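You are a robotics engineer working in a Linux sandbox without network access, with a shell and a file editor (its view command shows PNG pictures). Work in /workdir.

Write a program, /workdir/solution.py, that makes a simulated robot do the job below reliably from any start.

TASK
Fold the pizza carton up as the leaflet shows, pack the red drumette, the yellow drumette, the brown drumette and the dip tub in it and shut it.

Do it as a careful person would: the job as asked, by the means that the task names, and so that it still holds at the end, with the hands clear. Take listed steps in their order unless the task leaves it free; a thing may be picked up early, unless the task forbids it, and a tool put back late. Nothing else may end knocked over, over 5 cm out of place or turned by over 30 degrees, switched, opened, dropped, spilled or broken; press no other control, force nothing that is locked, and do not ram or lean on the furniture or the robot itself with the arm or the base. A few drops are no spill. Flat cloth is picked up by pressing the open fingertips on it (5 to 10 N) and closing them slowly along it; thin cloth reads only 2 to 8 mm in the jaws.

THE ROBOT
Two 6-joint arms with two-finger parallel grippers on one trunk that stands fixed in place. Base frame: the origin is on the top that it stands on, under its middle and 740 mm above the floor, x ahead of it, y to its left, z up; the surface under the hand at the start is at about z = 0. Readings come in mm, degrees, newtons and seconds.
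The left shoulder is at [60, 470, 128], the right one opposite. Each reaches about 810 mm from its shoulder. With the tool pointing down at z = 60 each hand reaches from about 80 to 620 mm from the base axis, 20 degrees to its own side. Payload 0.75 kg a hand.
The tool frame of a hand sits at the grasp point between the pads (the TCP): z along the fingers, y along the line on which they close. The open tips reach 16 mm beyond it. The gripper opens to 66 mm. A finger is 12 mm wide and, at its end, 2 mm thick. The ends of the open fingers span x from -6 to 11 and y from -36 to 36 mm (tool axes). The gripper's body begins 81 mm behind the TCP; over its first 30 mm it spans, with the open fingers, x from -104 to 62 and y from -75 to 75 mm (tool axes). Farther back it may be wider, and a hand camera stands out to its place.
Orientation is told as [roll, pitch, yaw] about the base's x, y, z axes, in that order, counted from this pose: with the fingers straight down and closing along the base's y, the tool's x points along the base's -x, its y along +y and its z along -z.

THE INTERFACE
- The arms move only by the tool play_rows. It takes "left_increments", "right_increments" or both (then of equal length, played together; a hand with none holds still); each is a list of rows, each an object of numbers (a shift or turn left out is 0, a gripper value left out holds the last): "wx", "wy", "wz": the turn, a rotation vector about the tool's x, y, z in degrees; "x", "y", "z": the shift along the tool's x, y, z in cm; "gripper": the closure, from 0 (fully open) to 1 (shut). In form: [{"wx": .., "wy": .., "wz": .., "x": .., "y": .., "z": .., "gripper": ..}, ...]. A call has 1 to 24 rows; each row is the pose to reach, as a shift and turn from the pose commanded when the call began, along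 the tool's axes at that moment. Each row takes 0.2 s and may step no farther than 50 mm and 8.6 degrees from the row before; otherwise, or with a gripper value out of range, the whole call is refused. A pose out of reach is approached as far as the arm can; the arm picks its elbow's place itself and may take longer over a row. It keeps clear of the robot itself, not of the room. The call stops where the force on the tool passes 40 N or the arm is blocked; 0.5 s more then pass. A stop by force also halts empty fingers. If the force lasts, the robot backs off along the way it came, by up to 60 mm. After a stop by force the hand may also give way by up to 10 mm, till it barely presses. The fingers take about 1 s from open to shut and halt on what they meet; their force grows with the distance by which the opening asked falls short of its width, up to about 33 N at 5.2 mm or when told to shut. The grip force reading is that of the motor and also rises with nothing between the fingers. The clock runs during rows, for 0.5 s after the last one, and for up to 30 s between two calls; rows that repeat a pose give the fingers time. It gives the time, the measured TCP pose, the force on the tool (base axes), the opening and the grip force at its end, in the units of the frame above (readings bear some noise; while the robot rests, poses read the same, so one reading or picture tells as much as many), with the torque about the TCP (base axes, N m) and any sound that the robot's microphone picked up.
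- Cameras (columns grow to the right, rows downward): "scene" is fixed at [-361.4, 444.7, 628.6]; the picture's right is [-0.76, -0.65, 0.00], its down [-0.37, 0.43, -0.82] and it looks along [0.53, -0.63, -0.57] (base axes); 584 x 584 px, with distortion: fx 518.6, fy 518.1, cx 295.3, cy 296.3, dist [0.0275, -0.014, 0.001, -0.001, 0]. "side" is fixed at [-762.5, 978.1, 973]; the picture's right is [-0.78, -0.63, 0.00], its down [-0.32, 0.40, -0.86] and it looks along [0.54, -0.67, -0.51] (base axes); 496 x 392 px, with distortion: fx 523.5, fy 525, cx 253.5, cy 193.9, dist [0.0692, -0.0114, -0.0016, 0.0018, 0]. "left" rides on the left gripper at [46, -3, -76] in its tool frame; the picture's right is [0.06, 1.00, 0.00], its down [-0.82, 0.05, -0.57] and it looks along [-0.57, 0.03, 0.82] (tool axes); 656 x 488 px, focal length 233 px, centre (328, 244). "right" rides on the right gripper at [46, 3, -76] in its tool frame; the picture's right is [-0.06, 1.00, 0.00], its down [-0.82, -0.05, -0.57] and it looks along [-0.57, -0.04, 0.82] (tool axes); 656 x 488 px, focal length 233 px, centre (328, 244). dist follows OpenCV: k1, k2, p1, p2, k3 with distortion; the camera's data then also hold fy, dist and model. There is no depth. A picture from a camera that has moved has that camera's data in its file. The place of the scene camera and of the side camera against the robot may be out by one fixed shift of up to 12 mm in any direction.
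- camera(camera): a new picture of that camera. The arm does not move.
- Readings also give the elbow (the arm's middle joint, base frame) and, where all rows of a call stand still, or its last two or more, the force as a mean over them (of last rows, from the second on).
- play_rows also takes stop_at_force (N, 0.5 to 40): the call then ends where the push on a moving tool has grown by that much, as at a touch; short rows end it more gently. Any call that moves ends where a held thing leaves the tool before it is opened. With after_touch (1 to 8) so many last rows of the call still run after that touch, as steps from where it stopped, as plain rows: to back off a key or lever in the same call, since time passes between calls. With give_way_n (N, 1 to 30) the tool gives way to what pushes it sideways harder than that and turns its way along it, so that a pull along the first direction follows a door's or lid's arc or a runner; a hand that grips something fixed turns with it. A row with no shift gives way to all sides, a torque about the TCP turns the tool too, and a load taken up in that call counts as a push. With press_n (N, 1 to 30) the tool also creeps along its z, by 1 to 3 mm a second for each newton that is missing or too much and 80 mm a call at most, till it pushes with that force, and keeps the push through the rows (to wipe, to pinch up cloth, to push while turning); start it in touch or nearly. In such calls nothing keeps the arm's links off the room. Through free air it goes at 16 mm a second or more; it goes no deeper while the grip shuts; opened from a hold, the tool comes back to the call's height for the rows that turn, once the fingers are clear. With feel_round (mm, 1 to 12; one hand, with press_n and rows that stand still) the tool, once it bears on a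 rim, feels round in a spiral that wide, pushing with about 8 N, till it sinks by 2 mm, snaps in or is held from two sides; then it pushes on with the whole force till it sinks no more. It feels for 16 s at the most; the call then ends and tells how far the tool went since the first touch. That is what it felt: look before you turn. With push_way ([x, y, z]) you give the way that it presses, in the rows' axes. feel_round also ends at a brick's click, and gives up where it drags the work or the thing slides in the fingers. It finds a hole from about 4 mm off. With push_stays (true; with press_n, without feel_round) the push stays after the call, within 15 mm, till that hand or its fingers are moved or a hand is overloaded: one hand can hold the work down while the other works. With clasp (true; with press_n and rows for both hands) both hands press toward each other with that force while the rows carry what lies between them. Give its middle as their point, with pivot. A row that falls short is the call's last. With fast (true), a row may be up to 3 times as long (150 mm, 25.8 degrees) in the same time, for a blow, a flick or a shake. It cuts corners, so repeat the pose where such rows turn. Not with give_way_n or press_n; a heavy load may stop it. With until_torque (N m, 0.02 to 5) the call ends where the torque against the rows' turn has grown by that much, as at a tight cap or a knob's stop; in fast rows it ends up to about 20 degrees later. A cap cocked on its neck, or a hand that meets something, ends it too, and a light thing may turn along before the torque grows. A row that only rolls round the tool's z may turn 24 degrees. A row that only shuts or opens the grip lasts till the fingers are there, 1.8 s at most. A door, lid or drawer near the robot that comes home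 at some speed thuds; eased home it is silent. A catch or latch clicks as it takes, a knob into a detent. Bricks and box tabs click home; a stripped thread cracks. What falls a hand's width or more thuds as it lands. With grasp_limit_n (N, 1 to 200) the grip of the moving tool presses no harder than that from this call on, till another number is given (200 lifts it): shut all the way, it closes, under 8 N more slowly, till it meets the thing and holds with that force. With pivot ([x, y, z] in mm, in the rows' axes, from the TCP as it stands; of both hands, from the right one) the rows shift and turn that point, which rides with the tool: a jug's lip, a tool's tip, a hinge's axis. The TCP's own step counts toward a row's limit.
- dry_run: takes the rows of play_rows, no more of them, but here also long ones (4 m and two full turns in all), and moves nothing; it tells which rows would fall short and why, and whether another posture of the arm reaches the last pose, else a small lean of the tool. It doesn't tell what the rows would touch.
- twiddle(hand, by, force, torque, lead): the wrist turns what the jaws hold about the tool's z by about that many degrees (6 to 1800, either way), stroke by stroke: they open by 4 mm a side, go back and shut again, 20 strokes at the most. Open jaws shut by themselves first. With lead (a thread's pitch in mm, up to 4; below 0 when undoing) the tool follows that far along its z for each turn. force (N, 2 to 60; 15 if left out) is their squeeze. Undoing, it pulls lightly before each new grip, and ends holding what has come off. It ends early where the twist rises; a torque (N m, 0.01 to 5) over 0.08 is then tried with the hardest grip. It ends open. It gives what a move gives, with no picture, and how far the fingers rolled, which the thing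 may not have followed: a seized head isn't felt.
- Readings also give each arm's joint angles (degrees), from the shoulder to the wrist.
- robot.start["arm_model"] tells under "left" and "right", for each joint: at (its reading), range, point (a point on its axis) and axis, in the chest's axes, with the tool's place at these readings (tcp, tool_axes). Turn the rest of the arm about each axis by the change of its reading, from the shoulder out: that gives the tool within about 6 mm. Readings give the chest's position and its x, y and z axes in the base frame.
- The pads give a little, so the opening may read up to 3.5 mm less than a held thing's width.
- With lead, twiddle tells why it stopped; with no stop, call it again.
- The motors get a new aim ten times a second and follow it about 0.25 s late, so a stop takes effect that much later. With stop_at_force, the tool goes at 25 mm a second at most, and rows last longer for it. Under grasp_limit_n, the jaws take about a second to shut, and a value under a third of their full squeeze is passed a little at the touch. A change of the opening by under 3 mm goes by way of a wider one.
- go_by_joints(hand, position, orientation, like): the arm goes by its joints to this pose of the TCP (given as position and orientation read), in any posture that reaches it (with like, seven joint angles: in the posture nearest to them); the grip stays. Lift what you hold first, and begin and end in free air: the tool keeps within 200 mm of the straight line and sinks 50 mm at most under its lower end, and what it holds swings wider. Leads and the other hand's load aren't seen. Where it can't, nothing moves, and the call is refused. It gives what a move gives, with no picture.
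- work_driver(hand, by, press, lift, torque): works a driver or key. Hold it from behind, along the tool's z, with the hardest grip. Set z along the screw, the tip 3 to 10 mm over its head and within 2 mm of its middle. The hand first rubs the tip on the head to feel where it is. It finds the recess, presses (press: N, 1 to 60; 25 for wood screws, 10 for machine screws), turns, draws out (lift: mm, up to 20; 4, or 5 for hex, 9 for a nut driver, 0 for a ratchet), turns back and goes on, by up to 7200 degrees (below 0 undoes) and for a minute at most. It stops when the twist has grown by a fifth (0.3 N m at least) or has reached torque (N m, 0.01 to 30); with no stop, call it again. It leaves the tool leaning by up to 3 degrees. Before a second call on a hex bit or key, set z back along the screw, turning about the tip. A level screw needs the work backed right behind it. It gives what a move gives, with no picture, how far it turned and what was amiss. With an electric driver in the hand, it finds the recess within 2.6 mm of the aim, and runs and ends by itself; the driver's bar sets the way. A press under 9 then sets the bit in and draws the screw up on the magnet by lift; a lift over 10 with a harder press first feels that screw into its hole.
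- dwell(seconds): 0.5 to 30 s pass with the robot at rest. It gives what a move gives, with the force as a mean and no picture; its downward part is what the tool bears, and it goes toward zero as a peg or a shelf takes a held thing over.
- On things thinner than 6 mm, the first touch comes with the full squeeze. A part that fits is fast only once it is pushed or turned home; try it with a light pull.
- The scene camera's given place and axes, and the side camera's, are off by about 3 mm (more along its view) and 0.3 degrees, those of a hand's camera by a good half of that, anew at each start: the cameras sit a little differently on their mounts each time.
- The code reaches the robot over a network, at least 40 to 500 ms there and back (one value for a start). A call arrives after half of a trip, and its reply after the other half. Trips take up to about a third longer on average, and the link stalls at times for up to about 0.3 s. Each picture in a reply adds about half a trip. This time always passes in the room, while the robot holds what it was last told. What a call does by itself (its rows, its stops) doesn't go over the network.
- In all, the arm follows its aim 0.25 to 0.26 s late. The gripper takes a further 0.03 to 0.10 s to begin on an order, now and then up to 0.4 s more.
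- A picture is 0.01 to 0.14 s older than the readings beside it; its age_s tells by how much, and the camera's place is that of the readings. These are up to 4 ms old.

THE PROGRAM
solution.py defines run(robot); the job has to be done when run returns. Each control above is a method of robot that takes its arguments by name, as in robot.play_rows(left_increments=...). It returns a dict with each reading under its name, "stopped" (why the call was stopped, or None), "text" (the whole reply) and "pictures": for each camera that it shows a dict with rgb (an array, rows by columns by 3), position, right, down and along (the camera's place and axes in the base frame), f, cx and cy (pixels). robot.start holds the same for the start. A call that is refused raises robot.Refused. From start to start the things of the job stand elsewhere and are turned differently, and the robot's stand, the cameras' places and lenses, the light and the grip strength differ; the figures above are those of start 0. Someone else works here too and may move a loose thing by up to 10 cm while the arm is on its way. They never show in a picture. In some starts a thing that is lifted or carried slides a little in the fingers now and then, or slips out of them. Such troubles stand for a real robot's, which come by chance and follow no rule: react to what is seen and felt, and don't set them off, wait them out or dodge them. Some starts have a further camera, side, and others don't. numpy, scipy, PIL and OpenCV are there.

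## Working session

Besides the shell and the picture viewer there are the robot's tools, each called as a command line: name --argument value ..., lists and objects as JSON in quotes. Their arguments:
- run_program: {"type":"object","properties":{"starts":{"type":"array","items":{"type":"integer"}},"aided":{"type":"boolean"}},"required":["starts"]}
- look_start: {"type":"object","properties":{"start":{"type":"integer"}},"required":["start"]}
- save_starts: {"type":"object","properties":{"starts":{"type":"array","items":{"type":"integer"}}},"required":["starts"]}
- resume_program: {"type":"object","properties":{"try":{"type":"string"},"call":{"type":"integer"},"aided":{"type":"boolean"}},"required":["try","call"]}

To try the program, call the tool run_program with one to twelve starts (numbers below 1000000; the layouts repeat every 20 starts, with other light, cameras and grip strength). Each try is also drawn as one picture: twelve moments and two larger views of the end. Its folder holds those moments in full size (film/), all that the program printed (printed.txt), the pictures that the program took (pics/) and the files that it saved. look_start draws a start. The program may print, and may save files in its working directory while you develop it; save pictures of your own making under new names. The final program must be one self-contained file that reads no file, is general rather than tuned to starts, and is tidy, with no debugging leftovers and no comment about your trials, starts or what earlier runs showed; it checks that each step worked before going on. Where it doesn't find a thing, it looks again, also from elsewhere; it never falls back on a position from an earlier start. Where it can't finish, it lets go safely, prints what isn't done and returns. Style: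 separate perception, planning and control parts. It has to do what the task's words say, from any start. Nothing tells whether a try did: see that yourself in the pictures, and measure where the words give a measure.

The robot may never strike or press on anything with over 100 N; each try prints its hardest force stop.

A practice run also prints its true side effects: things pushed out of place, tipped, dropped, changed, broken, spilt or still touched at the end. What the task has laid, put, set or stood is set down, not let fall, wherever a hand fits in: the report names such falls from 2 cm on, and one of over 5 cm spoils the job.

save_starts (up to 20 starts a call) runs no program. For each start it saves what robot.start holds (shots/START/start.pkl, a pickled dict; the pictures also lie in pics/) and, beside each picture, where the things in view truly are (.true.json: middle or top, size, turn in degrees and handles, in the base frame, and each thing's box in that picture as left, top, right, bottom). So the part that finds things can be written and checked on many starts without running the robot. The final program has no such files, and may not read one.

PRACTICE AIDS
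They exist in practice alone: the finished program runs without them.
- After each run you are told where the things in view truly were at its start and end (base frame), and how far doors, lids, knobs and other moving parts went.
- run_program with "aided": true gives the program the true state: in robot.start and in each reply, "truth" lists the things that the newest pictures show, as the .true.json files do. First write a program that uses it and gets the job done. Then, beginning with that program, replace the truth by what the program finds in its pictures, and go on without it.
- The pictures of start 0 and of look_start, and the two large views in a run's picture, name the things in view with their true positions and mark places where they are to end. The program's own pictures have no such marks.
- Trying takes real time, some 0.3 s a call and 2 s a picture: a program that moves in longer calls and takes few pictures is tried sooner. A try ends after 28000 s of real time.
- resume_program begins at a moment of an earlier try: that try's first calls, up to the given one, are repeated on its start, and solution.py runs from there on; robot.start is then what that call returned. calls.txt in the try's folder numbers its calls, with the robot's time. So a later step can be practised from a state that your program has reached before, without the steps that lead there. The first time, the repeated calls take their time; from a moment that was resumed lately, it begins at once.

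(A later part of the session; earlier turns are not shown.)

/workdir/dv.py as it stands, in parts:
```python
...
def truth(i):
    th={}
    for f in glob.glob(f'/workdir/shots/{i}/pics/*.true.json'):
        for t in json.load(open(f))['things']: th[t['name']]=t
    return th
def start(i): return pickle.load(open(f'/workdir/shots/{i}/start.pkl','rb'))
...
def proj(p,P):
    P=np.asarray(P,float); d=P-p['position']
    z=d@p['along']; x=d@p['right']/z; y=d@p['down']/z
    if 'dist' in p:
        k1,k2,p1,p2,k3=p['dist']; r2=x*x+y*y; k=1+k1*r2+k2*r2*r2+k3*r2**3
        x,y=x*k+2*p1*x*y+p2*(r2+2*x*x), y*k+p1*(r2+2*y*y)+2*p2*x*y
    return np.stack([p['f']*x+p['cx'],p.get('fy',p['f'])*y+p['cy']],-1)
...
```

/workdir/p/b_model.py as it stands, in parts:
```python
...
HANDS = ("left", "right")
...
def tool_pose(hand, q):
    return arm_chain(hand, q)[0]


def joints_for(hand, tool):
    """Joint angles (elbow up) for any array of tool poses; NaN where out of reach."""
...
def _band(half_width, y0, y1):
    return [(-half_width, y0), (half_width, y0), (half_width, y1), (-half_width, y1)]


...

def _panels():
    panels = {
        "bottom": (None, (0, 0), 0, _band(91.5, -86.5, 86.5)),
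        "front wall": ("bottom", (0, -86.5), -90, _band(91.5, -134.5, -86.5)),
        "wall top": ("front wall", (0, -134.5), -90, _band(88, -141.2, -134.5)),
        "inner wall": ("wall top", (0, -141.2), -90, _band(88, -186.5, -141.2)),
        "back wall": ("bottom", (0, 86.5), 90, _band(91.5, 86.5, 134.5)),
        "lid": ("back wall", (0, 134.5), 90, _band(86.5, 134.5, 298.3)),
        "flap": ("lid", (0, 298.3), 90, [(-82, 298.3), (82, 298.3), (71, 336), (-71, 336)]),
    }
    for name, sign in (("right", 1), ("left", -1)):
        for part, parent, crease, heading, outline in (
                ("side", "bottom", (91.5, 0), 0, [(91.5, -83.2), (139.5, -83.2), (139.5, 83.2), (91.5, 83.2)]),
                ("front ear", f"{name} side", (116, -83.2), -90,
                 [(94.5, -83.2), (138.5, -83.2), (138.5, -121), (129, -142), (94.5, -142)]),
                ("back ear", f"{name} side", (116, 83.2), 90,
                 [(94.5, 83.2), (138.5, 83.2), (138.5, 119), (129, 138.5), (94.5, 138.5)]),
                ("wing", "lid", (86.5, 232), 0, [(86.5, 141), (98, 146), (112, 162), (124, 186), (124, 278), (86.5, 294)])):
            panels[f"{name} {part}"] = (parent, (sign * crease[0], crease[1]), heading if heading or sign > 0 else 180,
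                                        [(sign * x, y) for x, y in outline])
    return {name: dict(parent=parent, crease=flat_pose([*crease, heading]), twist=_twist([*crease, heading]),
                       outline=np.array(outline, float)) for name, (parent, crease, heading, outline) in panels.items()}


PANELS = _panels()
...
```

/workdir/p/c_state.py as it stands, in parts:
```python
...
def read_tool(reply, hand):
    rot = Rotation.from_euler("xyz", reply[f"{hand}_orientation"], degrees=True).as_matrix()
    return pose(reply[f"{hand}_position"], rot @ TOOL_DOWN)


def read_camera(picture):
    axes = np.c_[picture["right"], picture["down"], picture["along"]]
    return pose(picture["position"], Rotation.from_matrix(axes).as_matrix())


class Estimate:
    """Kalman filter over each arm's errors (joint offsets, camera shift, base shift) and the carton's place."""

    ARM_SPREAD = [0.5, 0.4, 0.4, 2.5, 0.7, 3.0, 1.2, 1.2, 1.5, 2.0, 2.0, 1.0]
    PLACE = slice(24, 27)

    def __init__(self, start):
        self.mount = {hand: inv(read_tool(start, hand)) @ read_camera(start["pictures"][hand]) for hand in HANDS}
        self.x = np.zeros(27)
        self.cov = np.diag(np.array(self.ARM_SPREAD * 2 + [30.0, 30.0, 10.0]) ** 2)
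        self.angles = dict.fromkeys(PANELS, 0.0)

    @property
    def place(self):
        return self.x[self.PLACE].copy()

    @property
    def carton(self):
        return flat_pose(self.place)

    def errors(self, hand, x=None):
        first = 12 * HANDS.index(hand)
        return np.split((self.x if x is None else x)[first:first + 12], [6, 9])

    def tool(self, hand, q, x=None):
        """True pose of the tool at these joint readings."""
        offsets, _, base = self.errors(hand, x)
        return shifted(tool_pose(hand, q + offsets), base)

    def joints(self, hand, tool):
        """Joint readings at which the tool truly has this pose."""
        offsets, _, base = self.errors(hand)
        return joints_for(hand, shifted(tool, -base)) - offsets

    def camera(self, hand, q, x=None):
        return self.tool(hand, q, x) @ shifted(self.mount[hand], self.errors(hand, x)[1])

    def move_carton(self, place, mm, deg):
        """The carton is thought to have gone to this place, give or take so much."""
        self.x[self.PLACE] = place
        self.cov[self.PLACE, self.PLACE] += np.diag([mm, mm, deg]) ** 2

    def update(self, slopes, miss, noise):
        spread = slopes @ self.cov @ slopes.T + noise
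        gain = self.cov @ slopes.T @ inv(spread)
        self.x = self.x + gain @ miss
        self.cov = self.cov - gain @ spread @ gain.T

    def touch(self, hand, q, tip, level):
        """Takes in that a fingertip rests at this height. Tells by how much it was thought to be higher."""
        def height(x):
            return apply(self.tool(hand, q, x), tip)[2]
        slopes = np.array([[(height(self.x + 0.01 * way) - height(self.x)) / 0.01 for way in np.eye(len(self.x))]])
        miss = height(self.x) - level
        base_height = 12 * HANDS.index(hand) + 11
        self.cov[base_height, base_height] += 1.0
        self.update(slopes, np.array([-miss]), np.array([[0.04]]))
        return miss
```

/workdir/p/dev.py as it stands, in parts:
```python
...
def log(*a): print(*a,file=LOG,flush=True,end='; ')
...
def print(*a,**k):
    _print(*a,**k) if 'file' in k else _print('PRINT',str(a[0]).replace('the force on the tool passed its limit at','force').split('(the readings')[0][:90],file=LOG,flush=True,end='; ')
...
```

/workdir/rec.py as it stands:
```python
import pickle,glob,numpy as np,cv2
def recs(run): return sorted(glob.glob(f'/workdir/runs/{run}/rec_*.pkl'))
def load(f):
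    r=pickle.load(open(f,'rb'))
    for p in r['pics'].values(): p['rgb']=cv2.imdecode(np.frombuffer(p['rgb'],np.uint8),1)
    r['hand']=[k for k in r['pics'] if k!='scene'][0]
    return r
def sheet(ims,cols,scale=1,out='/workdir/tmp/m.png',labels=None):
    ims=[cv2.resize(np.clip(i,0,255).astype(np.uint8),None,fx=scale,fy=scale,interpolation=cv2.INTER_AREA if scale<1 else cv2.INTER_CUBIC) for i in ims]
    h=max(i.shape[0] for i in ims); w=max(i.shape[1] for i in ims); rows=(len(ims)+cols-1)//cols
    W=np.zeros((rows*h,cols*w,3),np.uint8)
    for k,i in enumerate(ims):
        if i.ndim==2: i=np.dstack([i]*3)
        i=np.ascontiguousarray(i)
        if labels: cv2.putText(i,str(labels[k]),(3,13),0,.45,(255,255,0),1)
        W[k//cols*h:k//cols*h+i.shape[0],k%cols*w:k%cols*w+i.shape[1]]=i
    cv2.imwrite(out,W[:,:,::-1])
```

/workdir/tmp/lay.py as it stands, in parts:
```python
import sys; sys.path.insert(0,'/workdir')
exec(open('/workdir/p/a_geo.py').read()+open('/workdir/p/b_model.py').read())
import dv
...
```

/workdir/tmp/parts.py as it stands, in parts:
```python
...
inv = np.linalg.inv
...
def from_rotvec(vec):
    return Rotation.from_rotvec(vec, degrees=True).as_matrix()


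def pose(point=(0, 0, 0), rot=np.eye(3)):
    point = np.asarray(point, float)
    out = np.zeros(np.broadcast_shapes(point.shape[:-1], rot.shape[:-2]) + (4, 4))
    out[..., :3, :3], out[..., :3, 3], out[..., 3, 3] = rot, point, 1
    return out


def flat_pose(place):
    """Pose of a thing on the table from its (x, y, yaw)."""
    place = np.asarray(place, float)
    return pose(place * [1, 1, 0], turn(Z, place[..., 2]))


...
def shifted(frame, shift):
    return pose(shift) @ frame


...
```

View /workdir/tmp/m.png

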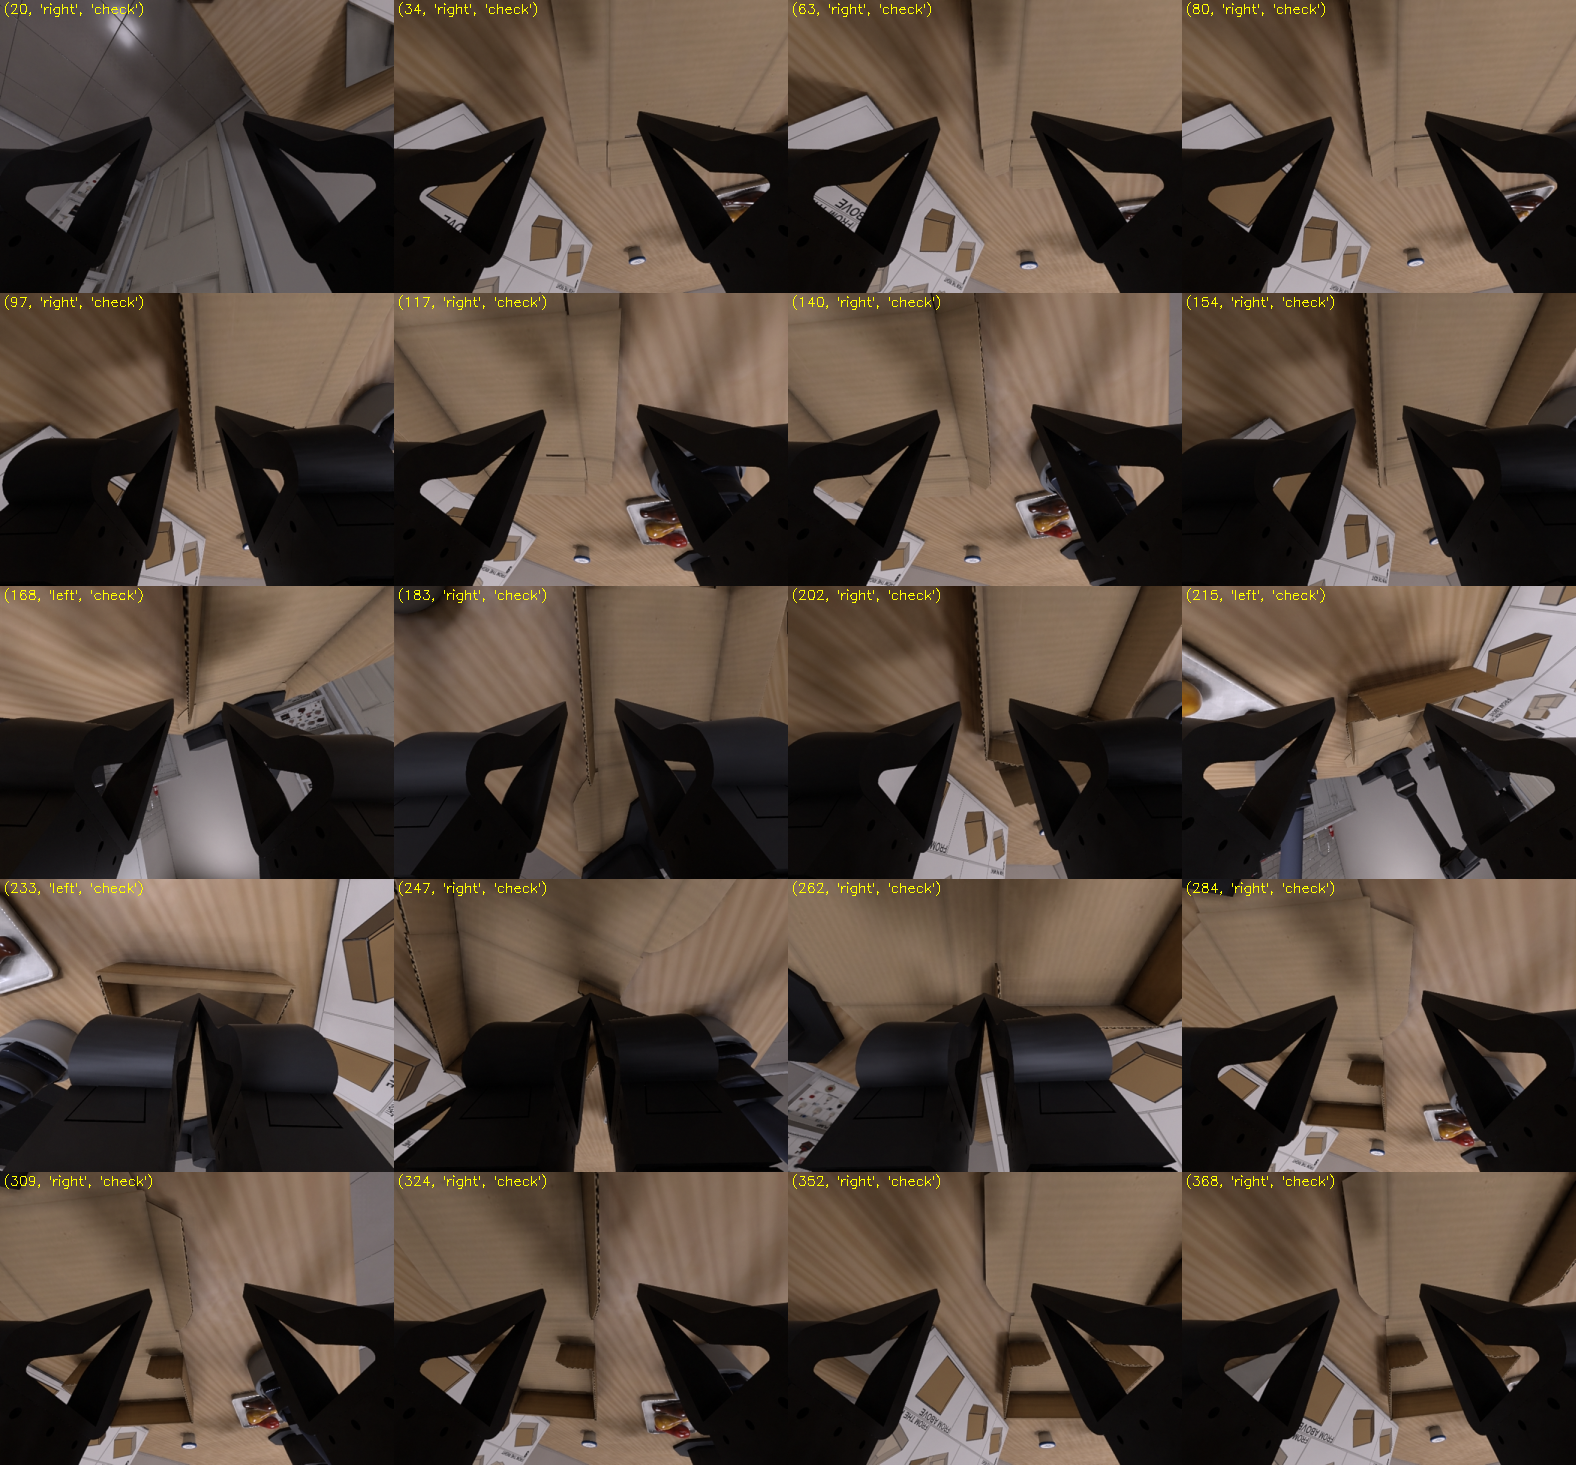

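```bash
cd /workdir && cat off.py && python3 -c "
from rec import *
import dv
ims=[];L=[]
for run in ('083_start4','084_start15','084_start6'):
  R=recs(run)
  for k in np.linspace(len(R)*.15,len(R)-1,4).astype(int):
    r=load(R[k]); p=r['pics']['scene']; u,v=dv.proj(p,[*r['place'][:2],20]).astype(int)
    im=cv2.getRectSubPix(p['rgb'],(260,260),(float(u),float(v))); ims.append(im*1.3); L.append((run[4:],r['n']))
sheet(ims,4,1.5,labels=L)
"
```

```text
import json,pickle,numpy as np,glob
def load():
    src=''.join(open(f).read() for f in sorted(glob.glob('/workdir/p/[a-z]_*.py')))
    open('/workdir/tmp/parts.py','w').write(src)
    g={}; exec(compile(src,'/workdir/tmp/parts.py','exec'),g); return g
G=load(); globals().update({k:v for k,v in G.items() if not k.startswith('__')})
f0=lambda v:'['+' '.join(f'{x:.0f}' for x in v)+']'
f1=lambda v:'['+' '.join(f'{x:.1f}' for x in v)+']'
```

View /workdir/tmp/m.png

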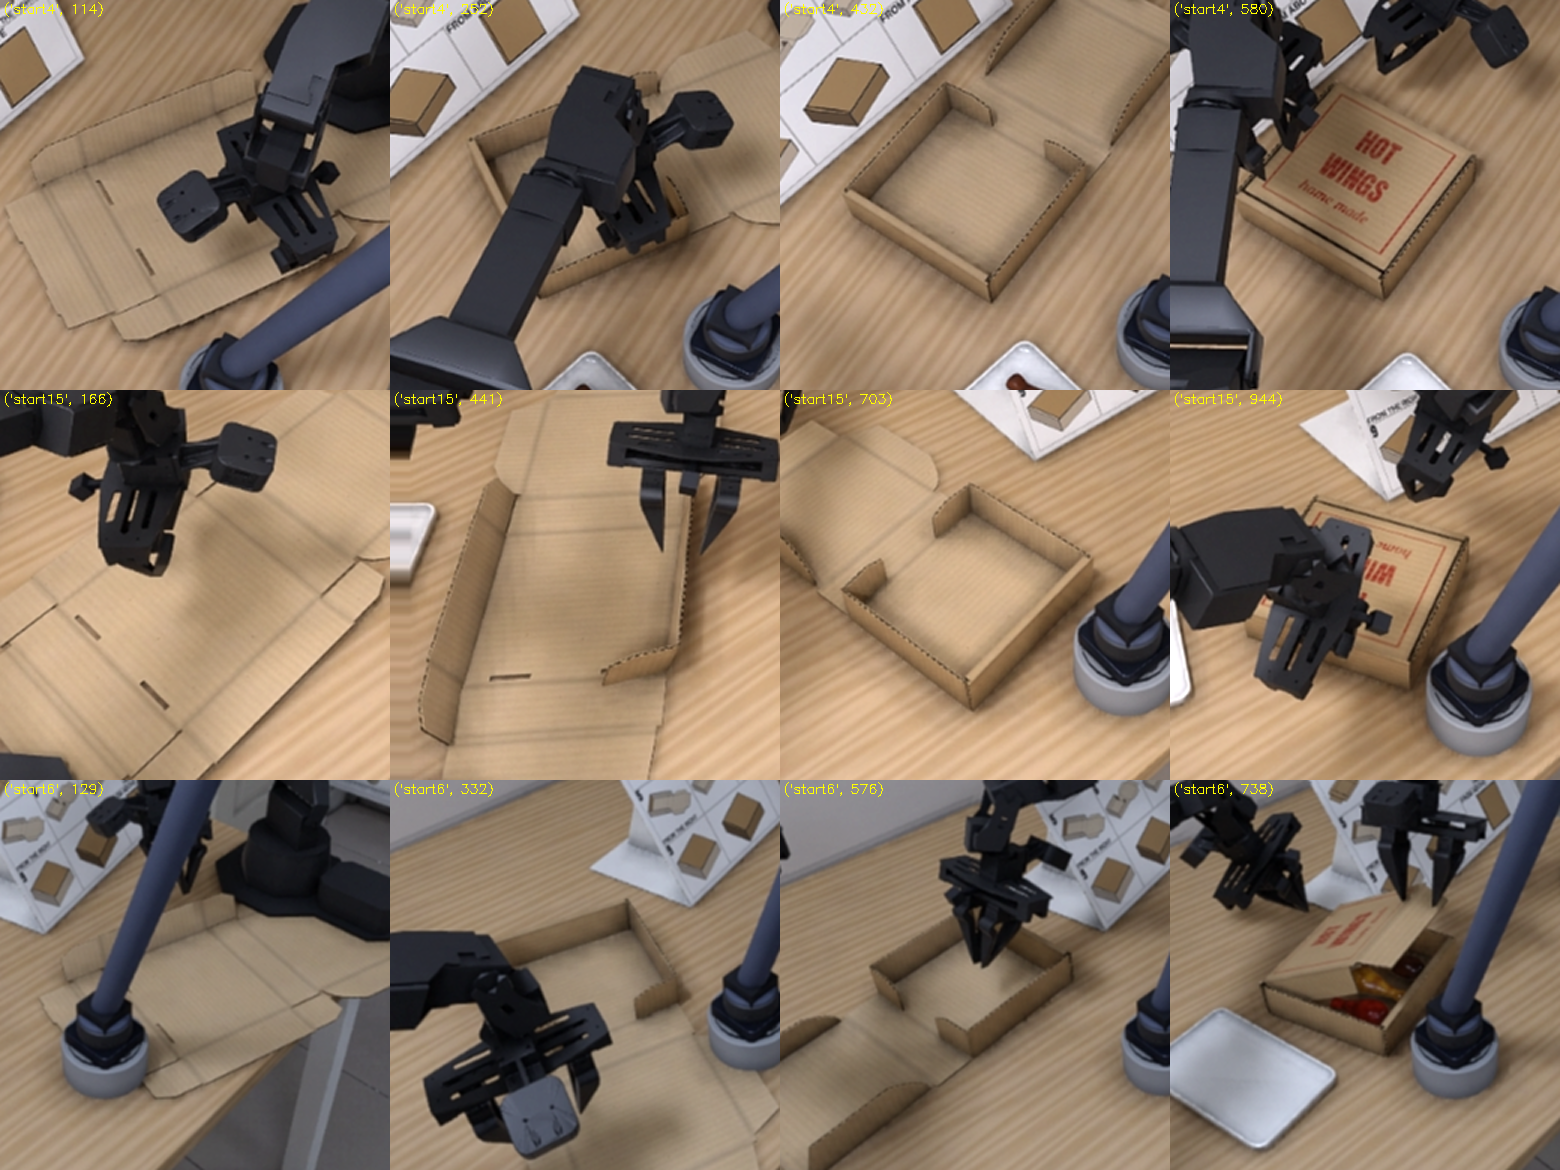

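```bash
cd /workdir
python3 - <<'E'
from rec import *
import dv
# colour statistics: card / wood / neutral in the start pictures
for i in range(0,20,2):
    s=dv.start(i); th=dv.truth(i); o=f'{i} '
    for c,p in s['pictures'].items():
        L=np.log(cv2.GaussianBlur(p['rgb'].astype(np.float32),(0,0),1.5)+3); w=L[...,0]-L[...,2]; g=L.mean(2)
        h,e=np.histogram(w[g>2.8],np.arange(-.4,1.2,.04)); 
        lo=e[:-1][e[:-1]<.28][h[e[:-1]<.28].argmax()]+.02; hi=e[:-1][e[:-1]>.32][h[e[:-1]>.32].argmax()]+.02
        o+=f"{c[:2]} n{lo:.2f} w{hi:.2f} g{np.exp(np.median(g[w>.35])):.0f} | "
    print(o)
r=load(recs('083_start4')[20]); ims=[]
for r in [load(recs(a)[b]) for a,b in(('083_start4',30),('084_start6',40),('084_start9',60))]:
  for c in (r['hand'],'scene'):
    p=r['pics'][c]; L=np.log(cv2.GaussianBlur(p['rgb'].astype(np.float32),(0,0),1.2)+3); w=L[...,0]-L[...,2]
    ch=L[...,0]-L[...,1]-0.45*w; m=np.median(ch[w>.35]); ims+=[p['rgb'],np.where(w>.3,128+(ch-m)*2000,0)]
sheet(ims,4,.6)
E
```

```text
0 sc n0.06 w0.42 g114 | ri n0.02 w0.42 g111 | le n0.06 w0.42 g125 | si n0.06 w0.42 g123 | 
2 sc n0.06 w0.46 g97 | ri n0.10 w0.54 g99 | le n0.14 w0.50 g123 | si n0.10 w0.50 g108 | 
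4 sc n0.06 w0.38 g102 | ri n0.02 w0.38 g98 | le n0.06 w0.38 g134 | si n-0.02 w0.38 g89 | 
6 sc n-0.06 w0.38 g90 | ri n0.06 w0.38 g89 | le n0.02 w0.38 g105 | si n0.02 w0.38 g102 | 
8 sc n-0.06 w0.38 g95 | ri n-0.02 w0.38 g99 | le n0.02 w0.38 g133 | si n0.02 w0.38 g103 | 
10 sc n0.14 w0.42 g104 | ri n0.02 w0.46 g84 | le n0.10 w0.46 g103 | si n0.10 w0.46 g110 | 
12 sc n-0.02 w0.38 g101 | ri n-0.06 w0.38 g92 | le n0.02 w0.38 g105 | si n0.02 w0.38 g98 | 
14 sc n0.06 w0.46 g112 | ri n0.06 w0.42 g94 | le n0.10 w0.46 g111 | si n0.14 w0.54 g127 | 
16 sc n0.06 w0.38 g136 | ri n0.14 w0.38 g123 | le n0.06 w0.42 g127 | si n0.02 w0.38 g140 | 
18 sc n0.02 w0.38 g96 | ri n-0.10 w0.38 g84 | le n-0.02 w0.38 g114 | si n0.02 w0.38 g88 | 
```

View /workdir/tmp/m.png

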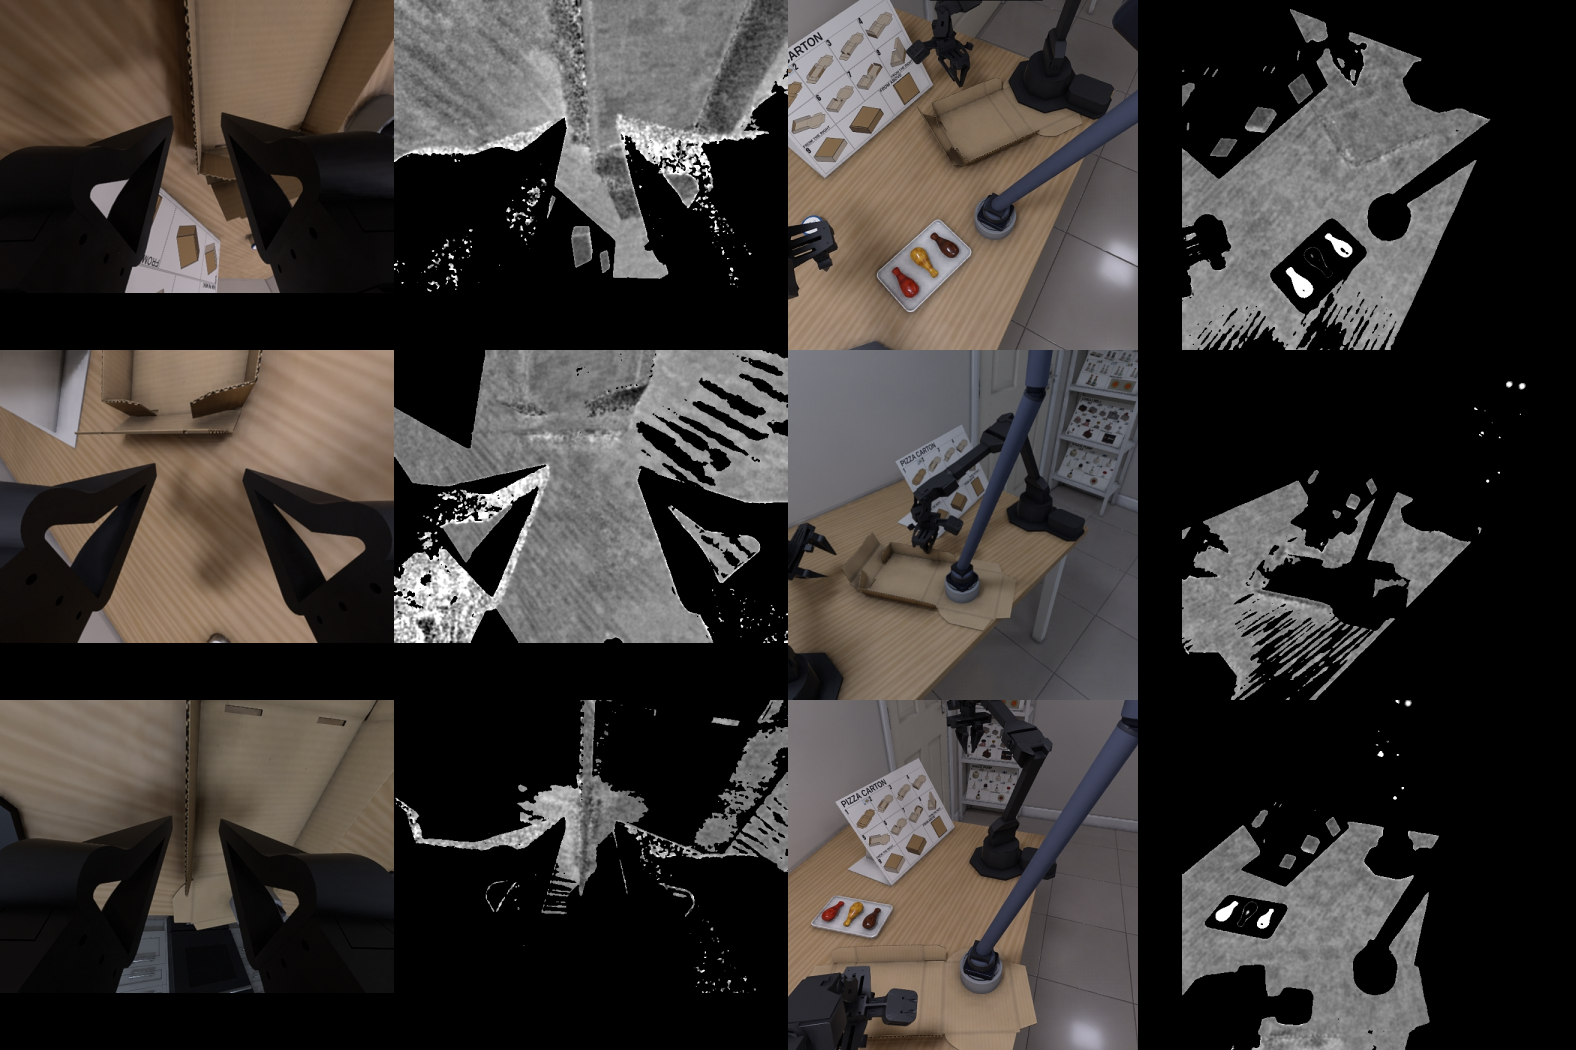

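```bash
cd /workdir && python3 - <<'E'
from rec import *
import dv
for i in range(0,20,2):
    s=dv.start(i); th=dv.truth(i); o=f'{i} '
    p=s['pictures']['scene']; im=cv2.GaussianBlur(p['rgb'].astype(np.float32),(0,0),2)
    c=th['pizza carton']['centre']
    for nm,P in(('card',[c[0]+30,c[1],3]),('wood',[170,20,0]),('wood',[120,150,0]),('tub',[*th['dip tub']['centre'][:2],33]),('pole',[0,0,30])):
        u,v=dv.proj(p,P).astype(int); x=im[min(v,im.shape[0]-1),u]; o+=f"{nm} {x.astype(int)} {np.log(x[0]/x[1]):.2f} {np.log(x[1]/x[2]):.2f} | "
    print(o)
for a,b,pts in(('084_start6',40,[(300,40),(560,160),(200,250),(100,400)]),('084_start9',60,[(450,80),(150,80),(100,400),(520,280)])):
    r=load(recs(a)[b]); im=cv2.GaussianBlur(r['pics'][r['hand']]['rgb'].astype(np.float32),(0,0),2); print([im[v,u].astype(int) for u,v in pts])
E
```

```text
0 card [137 115  93] 0.17 0.22 | wood [138 111  85] 0.21 0.27 | wood [144 118  93] 0.20 0.24 | tub [162 164 177] -0.01 -0.08 | pole [16 17 24] -0.05 -0.35 | 
2 card [113  98  76] 0.14 0.25 | wood [124 103  76] 0.18 0.30 | wood [132 111  85] 0.17 0.27 | tub [140 147 156] -0.05 -0.06 | pole [11 12 16] -0.08 -0.30 | 
4 card [132 114  93] 0.14 0.20 | wood [137 113  91] 0.19 0.22 | wood [124  95  50] 0.27 0.63 | tub [144 147 159] -0.02 -0.07 | pole [46 49 64] -0.06 -0.26 | 
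6 card [122 109  93] 0.11 0.17 | wood [122 106  87] 0.14 0.20 | wood [131  59  56] 0.79 0.05 | tub [107 113 126] -0.06 -0.11 | pole [14 15 19] -0.04 -0.22 | 
8 card [153 144 121] 0.06 0.18 | wood [72 60 57] 0.18 0.05 | wood [131 138 147] -0.05 -0.06 | tub [188 209 230] -0.11 -0.10 | pole [21 26 36] -0.21 -0.31 | 
10 card [129 108  83] 0.18 0.26 | wood [130 104  76] 0.22 0.31 | wood [138 113  85] 0.20 0.28 | tub [135 133 136] 0.02 -0.02 | pole [33 33 40] -0.02 -0.19 | 
12 card [144 130 107] 0.10 0.20 | wood [153 136 117] 0.12 0.15 | wood [143 125 107] 0.13 0.16 | tub [151 164 185] -0.08 -0.12 | pole [27 29 36] -0.07 -0.21 | 
14 card [129 108  85] 0.18 0.24 | wood [133 107  82] 0.22 0.26 | wood [143 116  90] 0.21 0.26 | tub [ 90  91 101] -0.01 -0.10 | pole [59 58 62] 0.01 -0.06 | 
16 card [172 146 124] 0.16 0.16 | wood [181 148 123] 0.20 0.19 | wood [202 197 209] 0.02 -0.06 | tub [194 196 217] -0.01 -0.10 | pole [64 63 77] 0.00 -0.19 | 
18 card [131 117  96] 0.11 0.20 | wood [133 117  96] 0.13 0.19 | wood [140 122 101] 0.13 0.19 | tub [123 130 140] -0.06 -0.08 | pole [ 7  8 12] -0.13 -0.37 | 
[array([151, 129, 109]), array([154, 132, 116]), array([20, 15, 14]), array([16, 12, 10])]
[array([114, 103,  87]), array([131, 119, 108]), array([5, 5, 4]), array([19, 19, 20])]
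```

```bash
cd /workdir && python3 - <<'E'
import re
s=open('p/b_model.py').read()
s=s.replace('''        "inner wall": ("wall top", (0, -141.2), -90, _band(88, -186.5, -141.2)),
''','''        "inner wall": ("wall top", (0, -141.2), -90, [(88, -141.2), (-88, -141.2), (-88, -186.5), *tabs, (88, -186.5)]),
''').replace('''def _panels():
''','''def _panels():
    tabs = [(middle + x, y) for middle in (-49.5, 49.5) for x, y in ((-18, -186.5), (-17, -189.5), (17, -189.5), (18, -186.5))]
''')
open('p/b_model.py','w').write(s)

s=open('p/c_state.py').read()
a=s.index('class Estimate'); b=s.index('    def update(')
s=s[:a]+'''class Estimate:
    """Kalman filter over each arm's errors (joint offsets, camera shift, base shift), the scene camera's errors,
    the carton's place and its panels' angles."""

    ARM_SPREAD = [0.5, 0.4, 0.4, 2.5, 0.7, 3.0, 1.2, 1.2, 1.5, 2.0, 2.0, 1.0]
    SCENE_SPREAD = [7.0, 7.0, 7.0, 0.35, 0.35, 0.35]
    CREASES = list(PANELS)[1:]
    SCENE, PLACE, ANGLES = slice(24, 30), slice(30, 33), slice(33, None)

    def __init__(self, start):
        self.mount = {hand: inv(read_tool(start, hand)) @ read_camera(start["pictures"][hand]) for hand in HANDS}
        spread = np.array(self.ARM_SPREAD * 2 + self.SCENE_SPREAD + [0.0] * 3 + [0.3] * len(self.CREASES))
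        self.x, self.cov = np.zeros(len(spread)), np.diag(spread ** 2)

    @property
    def place(self):
        return self.x[self.PLACE].copy()

    @property
    def carton(self):
        return flat_pose(self.place)

    def angles(self, x=None):
        return dict(zip(self.CREASES, (self.x if x is None else x)[self.ANGLES]))

    def slot(self, panel):
        return self.ANGLES.start + self.CREASES.index(panel)

    def errors(self, hand, x=None):
        first = 12 * HANDS.index(hand)
        return np.split((self.x if x is None else x)[first:first + 12], [6, 9])

    def tool(self, hand, q, x=None):
        """True pose of the tool at these joint readings."""
        offsets, _, base = self.errors(hand, x)
        return shifted(tool_pose(hand, q + offsets), base)

    def joints(self, hand, tool):
        """Joint readings at which the tool truly has this pose."""
        offsets, _, base = self.errors(hand)
        return joints_for(hand, shifted(tool, -base)) - offsets

    def camera(self, name, given, x=None):
        """True pose of a camera whose pose reads as given."""
        if name in HANDS:
            q = joints_for(name, given @ inv(self.mount[name]))
            return self.tool(name, q, x) @ shifted(self.mount[name], self.errors(name, x)[1])
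        shift, turned = np.split((self.x if x is None else x)[self.SCENE] * (name == "scene"), 2)
        return shifted(given, shift) @ pose(rot=from_rotvec(turned))

    def doubt(self, part, spread):
        """Makes a part of the state less certain."""
        slots = np.atleast_1d(np.arange(len(self.x))[part])
        self.cov[slots, slots] += np.square(spread)

'''+s[b:]
s=s.replace('''        base_height = 12 * HANDS.index(hand) + 11
        self.cov[base_height, base_height] += 1.0
''','''        self.doubt(12 * HANDS.index(hand) + 11, 1.0)
''')
open('p/c_state.py','w').write(s)
E
cat > p/g_view.py <<'E'


# ======================================================================================
# Perception: pictures
# ======================================================================================

TABLE = np.array([[-40, -580], [700, 600]])


class View:
    """A picture, with its brightness and tints counted from those of the table and the card on it."""

    def __init__(self, name, picture, estimate):
        self.name, self.picture, self.estimate, self.given = name, picture, estimate, read_camera(picture)
        red, green, blue = np.moveaxis(np.log(cv2.GaussianBlur(picture["rgb"].astype(np.float32), (0, 0), 0.6) + 3), 2, 0)
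        tints = np.dstack([(red + green + blue) / 3, red - blue, red - green])
        rows, columns = np.mgrid[:len(red):6, :len(red[0]):6]
        spots = self.on_plane(np.dstack([columns, rows]), 0.0)[..., :2]
        samples = tints[::6, ::6][((TABLE[0] < spots) & (spots < TABLE[1])).all(-1) & (tints[::6, ::6, 0] > 3.9)]
        wood = samples[samples[:, 1] >= np.percentile(samples[:, 1], 90) - 0.22] if len(samples) else [[4.7, 0.4, 0.18]]
        self.light, self.warmth, self.redness = np.moveaxis(tints - np.median(wood, 0).astype(np.float32), 2, 0)
        light, warmth = (cv2.GaussianBlur(layer, (0, 0), 1.0) for layer in (self.light, self.warmth))
        self.brown = warmth > -0.19 + 0.3 * np.clip(-light - 0.3, 0, 1.3)
        self.robot = cv2.morphologyEx((~self.brown & (light < -0.3)).astype(np.uint8), cv2.MORPH_OPEN, np.ones((4, 4))) > 0
        self.layers = np.dstack([self.light, self.redness - 0.15 * self.warmth, self.brown, ~self.robot]).astype(np.float32)

    def camera(self, x=None):
        return self.estimate.camera(self.name, self.given, x)

    def pixels(self, points):
        """(column, row) of points in the camera's frame; far outside the picture for those that it can't see."""
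        picture = self.picture
        x, y = np.moveaxis(points[..., :2] / np.maximum(points[..., 2:], 1e-3), -1, 0)
        k1, k2, p1, p2, k3 = picture.get("dist", np.zeros(5))
        r2 = np.minimum(x * x + y * y, 1.5)
        scale = 1 + r2 * (k1 + r2 * (k2 + r2 * k3))
        x, y = x * scale + 2 * p1 * x * y + p2 * (r2 + 2 * x * x), y * scale + 2 * p2 * x * y + p1 * (r2 + 2 * y * y)
        pixels = np.stack([picture["f"] * x + picture["cx"], picture.get("fy", picture["f"]) * y + picture["cy"]], -1) - 0.5
        return np.where(points[..., 2:] > 15, np.clip(pixels, -3000, 3000), -3000)

    def on_plane(self, pixels, height):
        """Where the rays through pixels come down to a height, the lens's distortion aside."""
        camera, picture = self.camera(), self.picture
        slopes = (pixels + 0.5 - [picture["cx"], picture["cy"]]) / picture["f"]
        rays = slopes @ camera[:3, :2].T + camera[:3, 2]
        return camera[:3, 3] + rays * (camera[2, 3] - height) / np.maximum(-rays[..., 2:], 1e-3)

    def shows(self, pixels):
        return ((pixels > 2) & (pixels < np.array(self.light.shape[::-1]) - 3)).all(-1)


def sample(image, pixels):
    """An image's values at any array of pixels; 0 outside it."""
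    count = pixels.size // 2
    rows = np.resize(pixels.astype(np.float32), (count // 4096 + 1, 4096, 2))
    values = cv2.remap(image, rows, None, cv2.INTER_LINEAR).reshape(-1, *image.shape[2:])
    return values[:count].reshape(*pixels.shape[:-1], *image.shape[2:])
E
cat > tmp/t1.py <<'E'
from rec import *; from off import *
import dv
def estimate(r):
    e=Estimate.__new__(Estimate); e.mount=r['mount']; sp=np.array(e.ARM_SPREAD*2+e.SCENE_SPREAD+[0]*3+[.3]*14); e.x=np.zeros(47); e.cov=np.diag(sp**2)
    e.x[:24]=r['x'][:24]; e.x[e.PLACE]=r['place']
    for k,v in r['angles'].items(): e.x[e.slot(k)]=v
    return e
if __name__=='__main__':
  ims=[]
  for r in [load(recs(a)[b]) for a,b in(('083_start4',30),('084_start6',40),('084_start9',60),('083_start7',20),('084_start15',100),('084_start13',30),('084_start19',70),('083_start4',84))]:
    e=estimate(r)
    for c in (r['hand'],'scene'):
        v=View(c,r['pics'][c],e); im=r['pics'][c]['rgb'].astype(float)*1.3
        im[v.robot]=im[v.robot]*.5+[0,0,120]; m=~v.robot&~v.brown; im[m]=im[m]*.5+[0,110,0]; ims.append(im[:500])
  sheet(ims,4,.55)
E
cp tmp/t1.py t1.py; python3 t1.py
```

```text
Traceback (most recent call last):
  File "/workdir/t1.py", line 10, in <module>
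    for r in [load(recs(a)[b]) for a,b in(('083_start4',30),('084_start6',40),('084_start9',60),('083_start7',20),('084_start15',100),('084_start13',30),('084_start19',70),('083_start4',84))]:
              ~~~~^^^^^^^^^^^^
TypeError: load() takes 0 positional arguments but 1 was given
```

View /workdir/tmp/m.png

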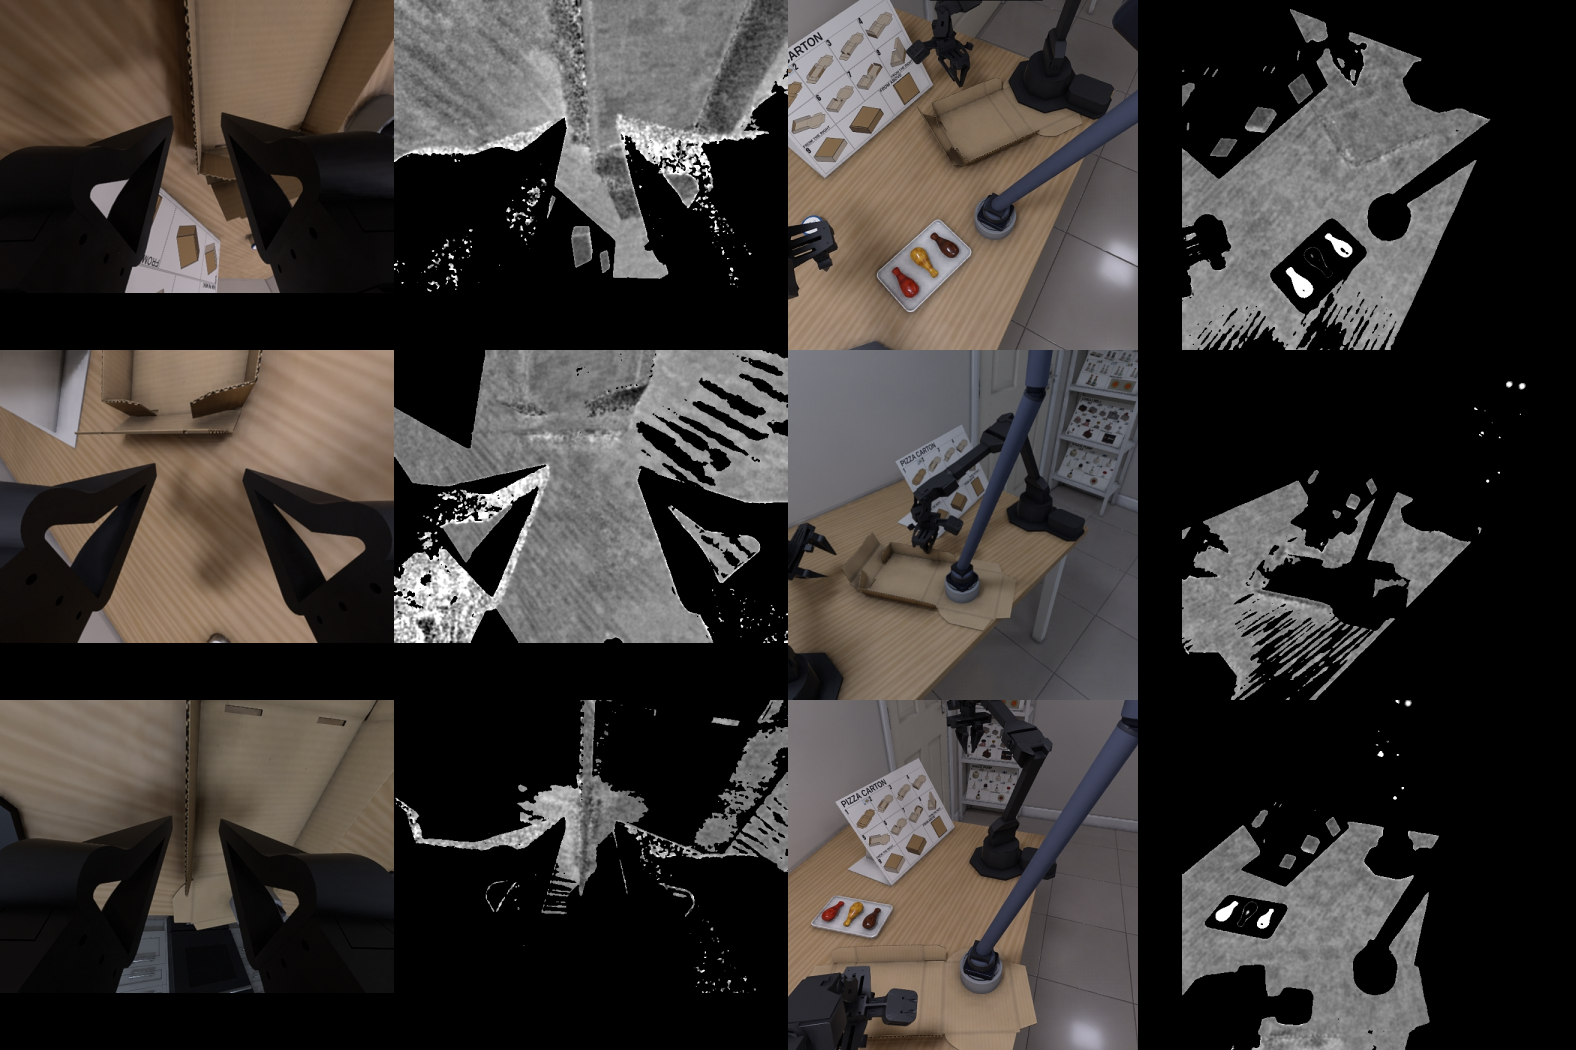

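```bash
cd /workdir && sed -i 's/def load():/def _load():/; s/G=load()/G=_load()/' off.py && python3 t1.py && echo ok
```

```text
ok
```

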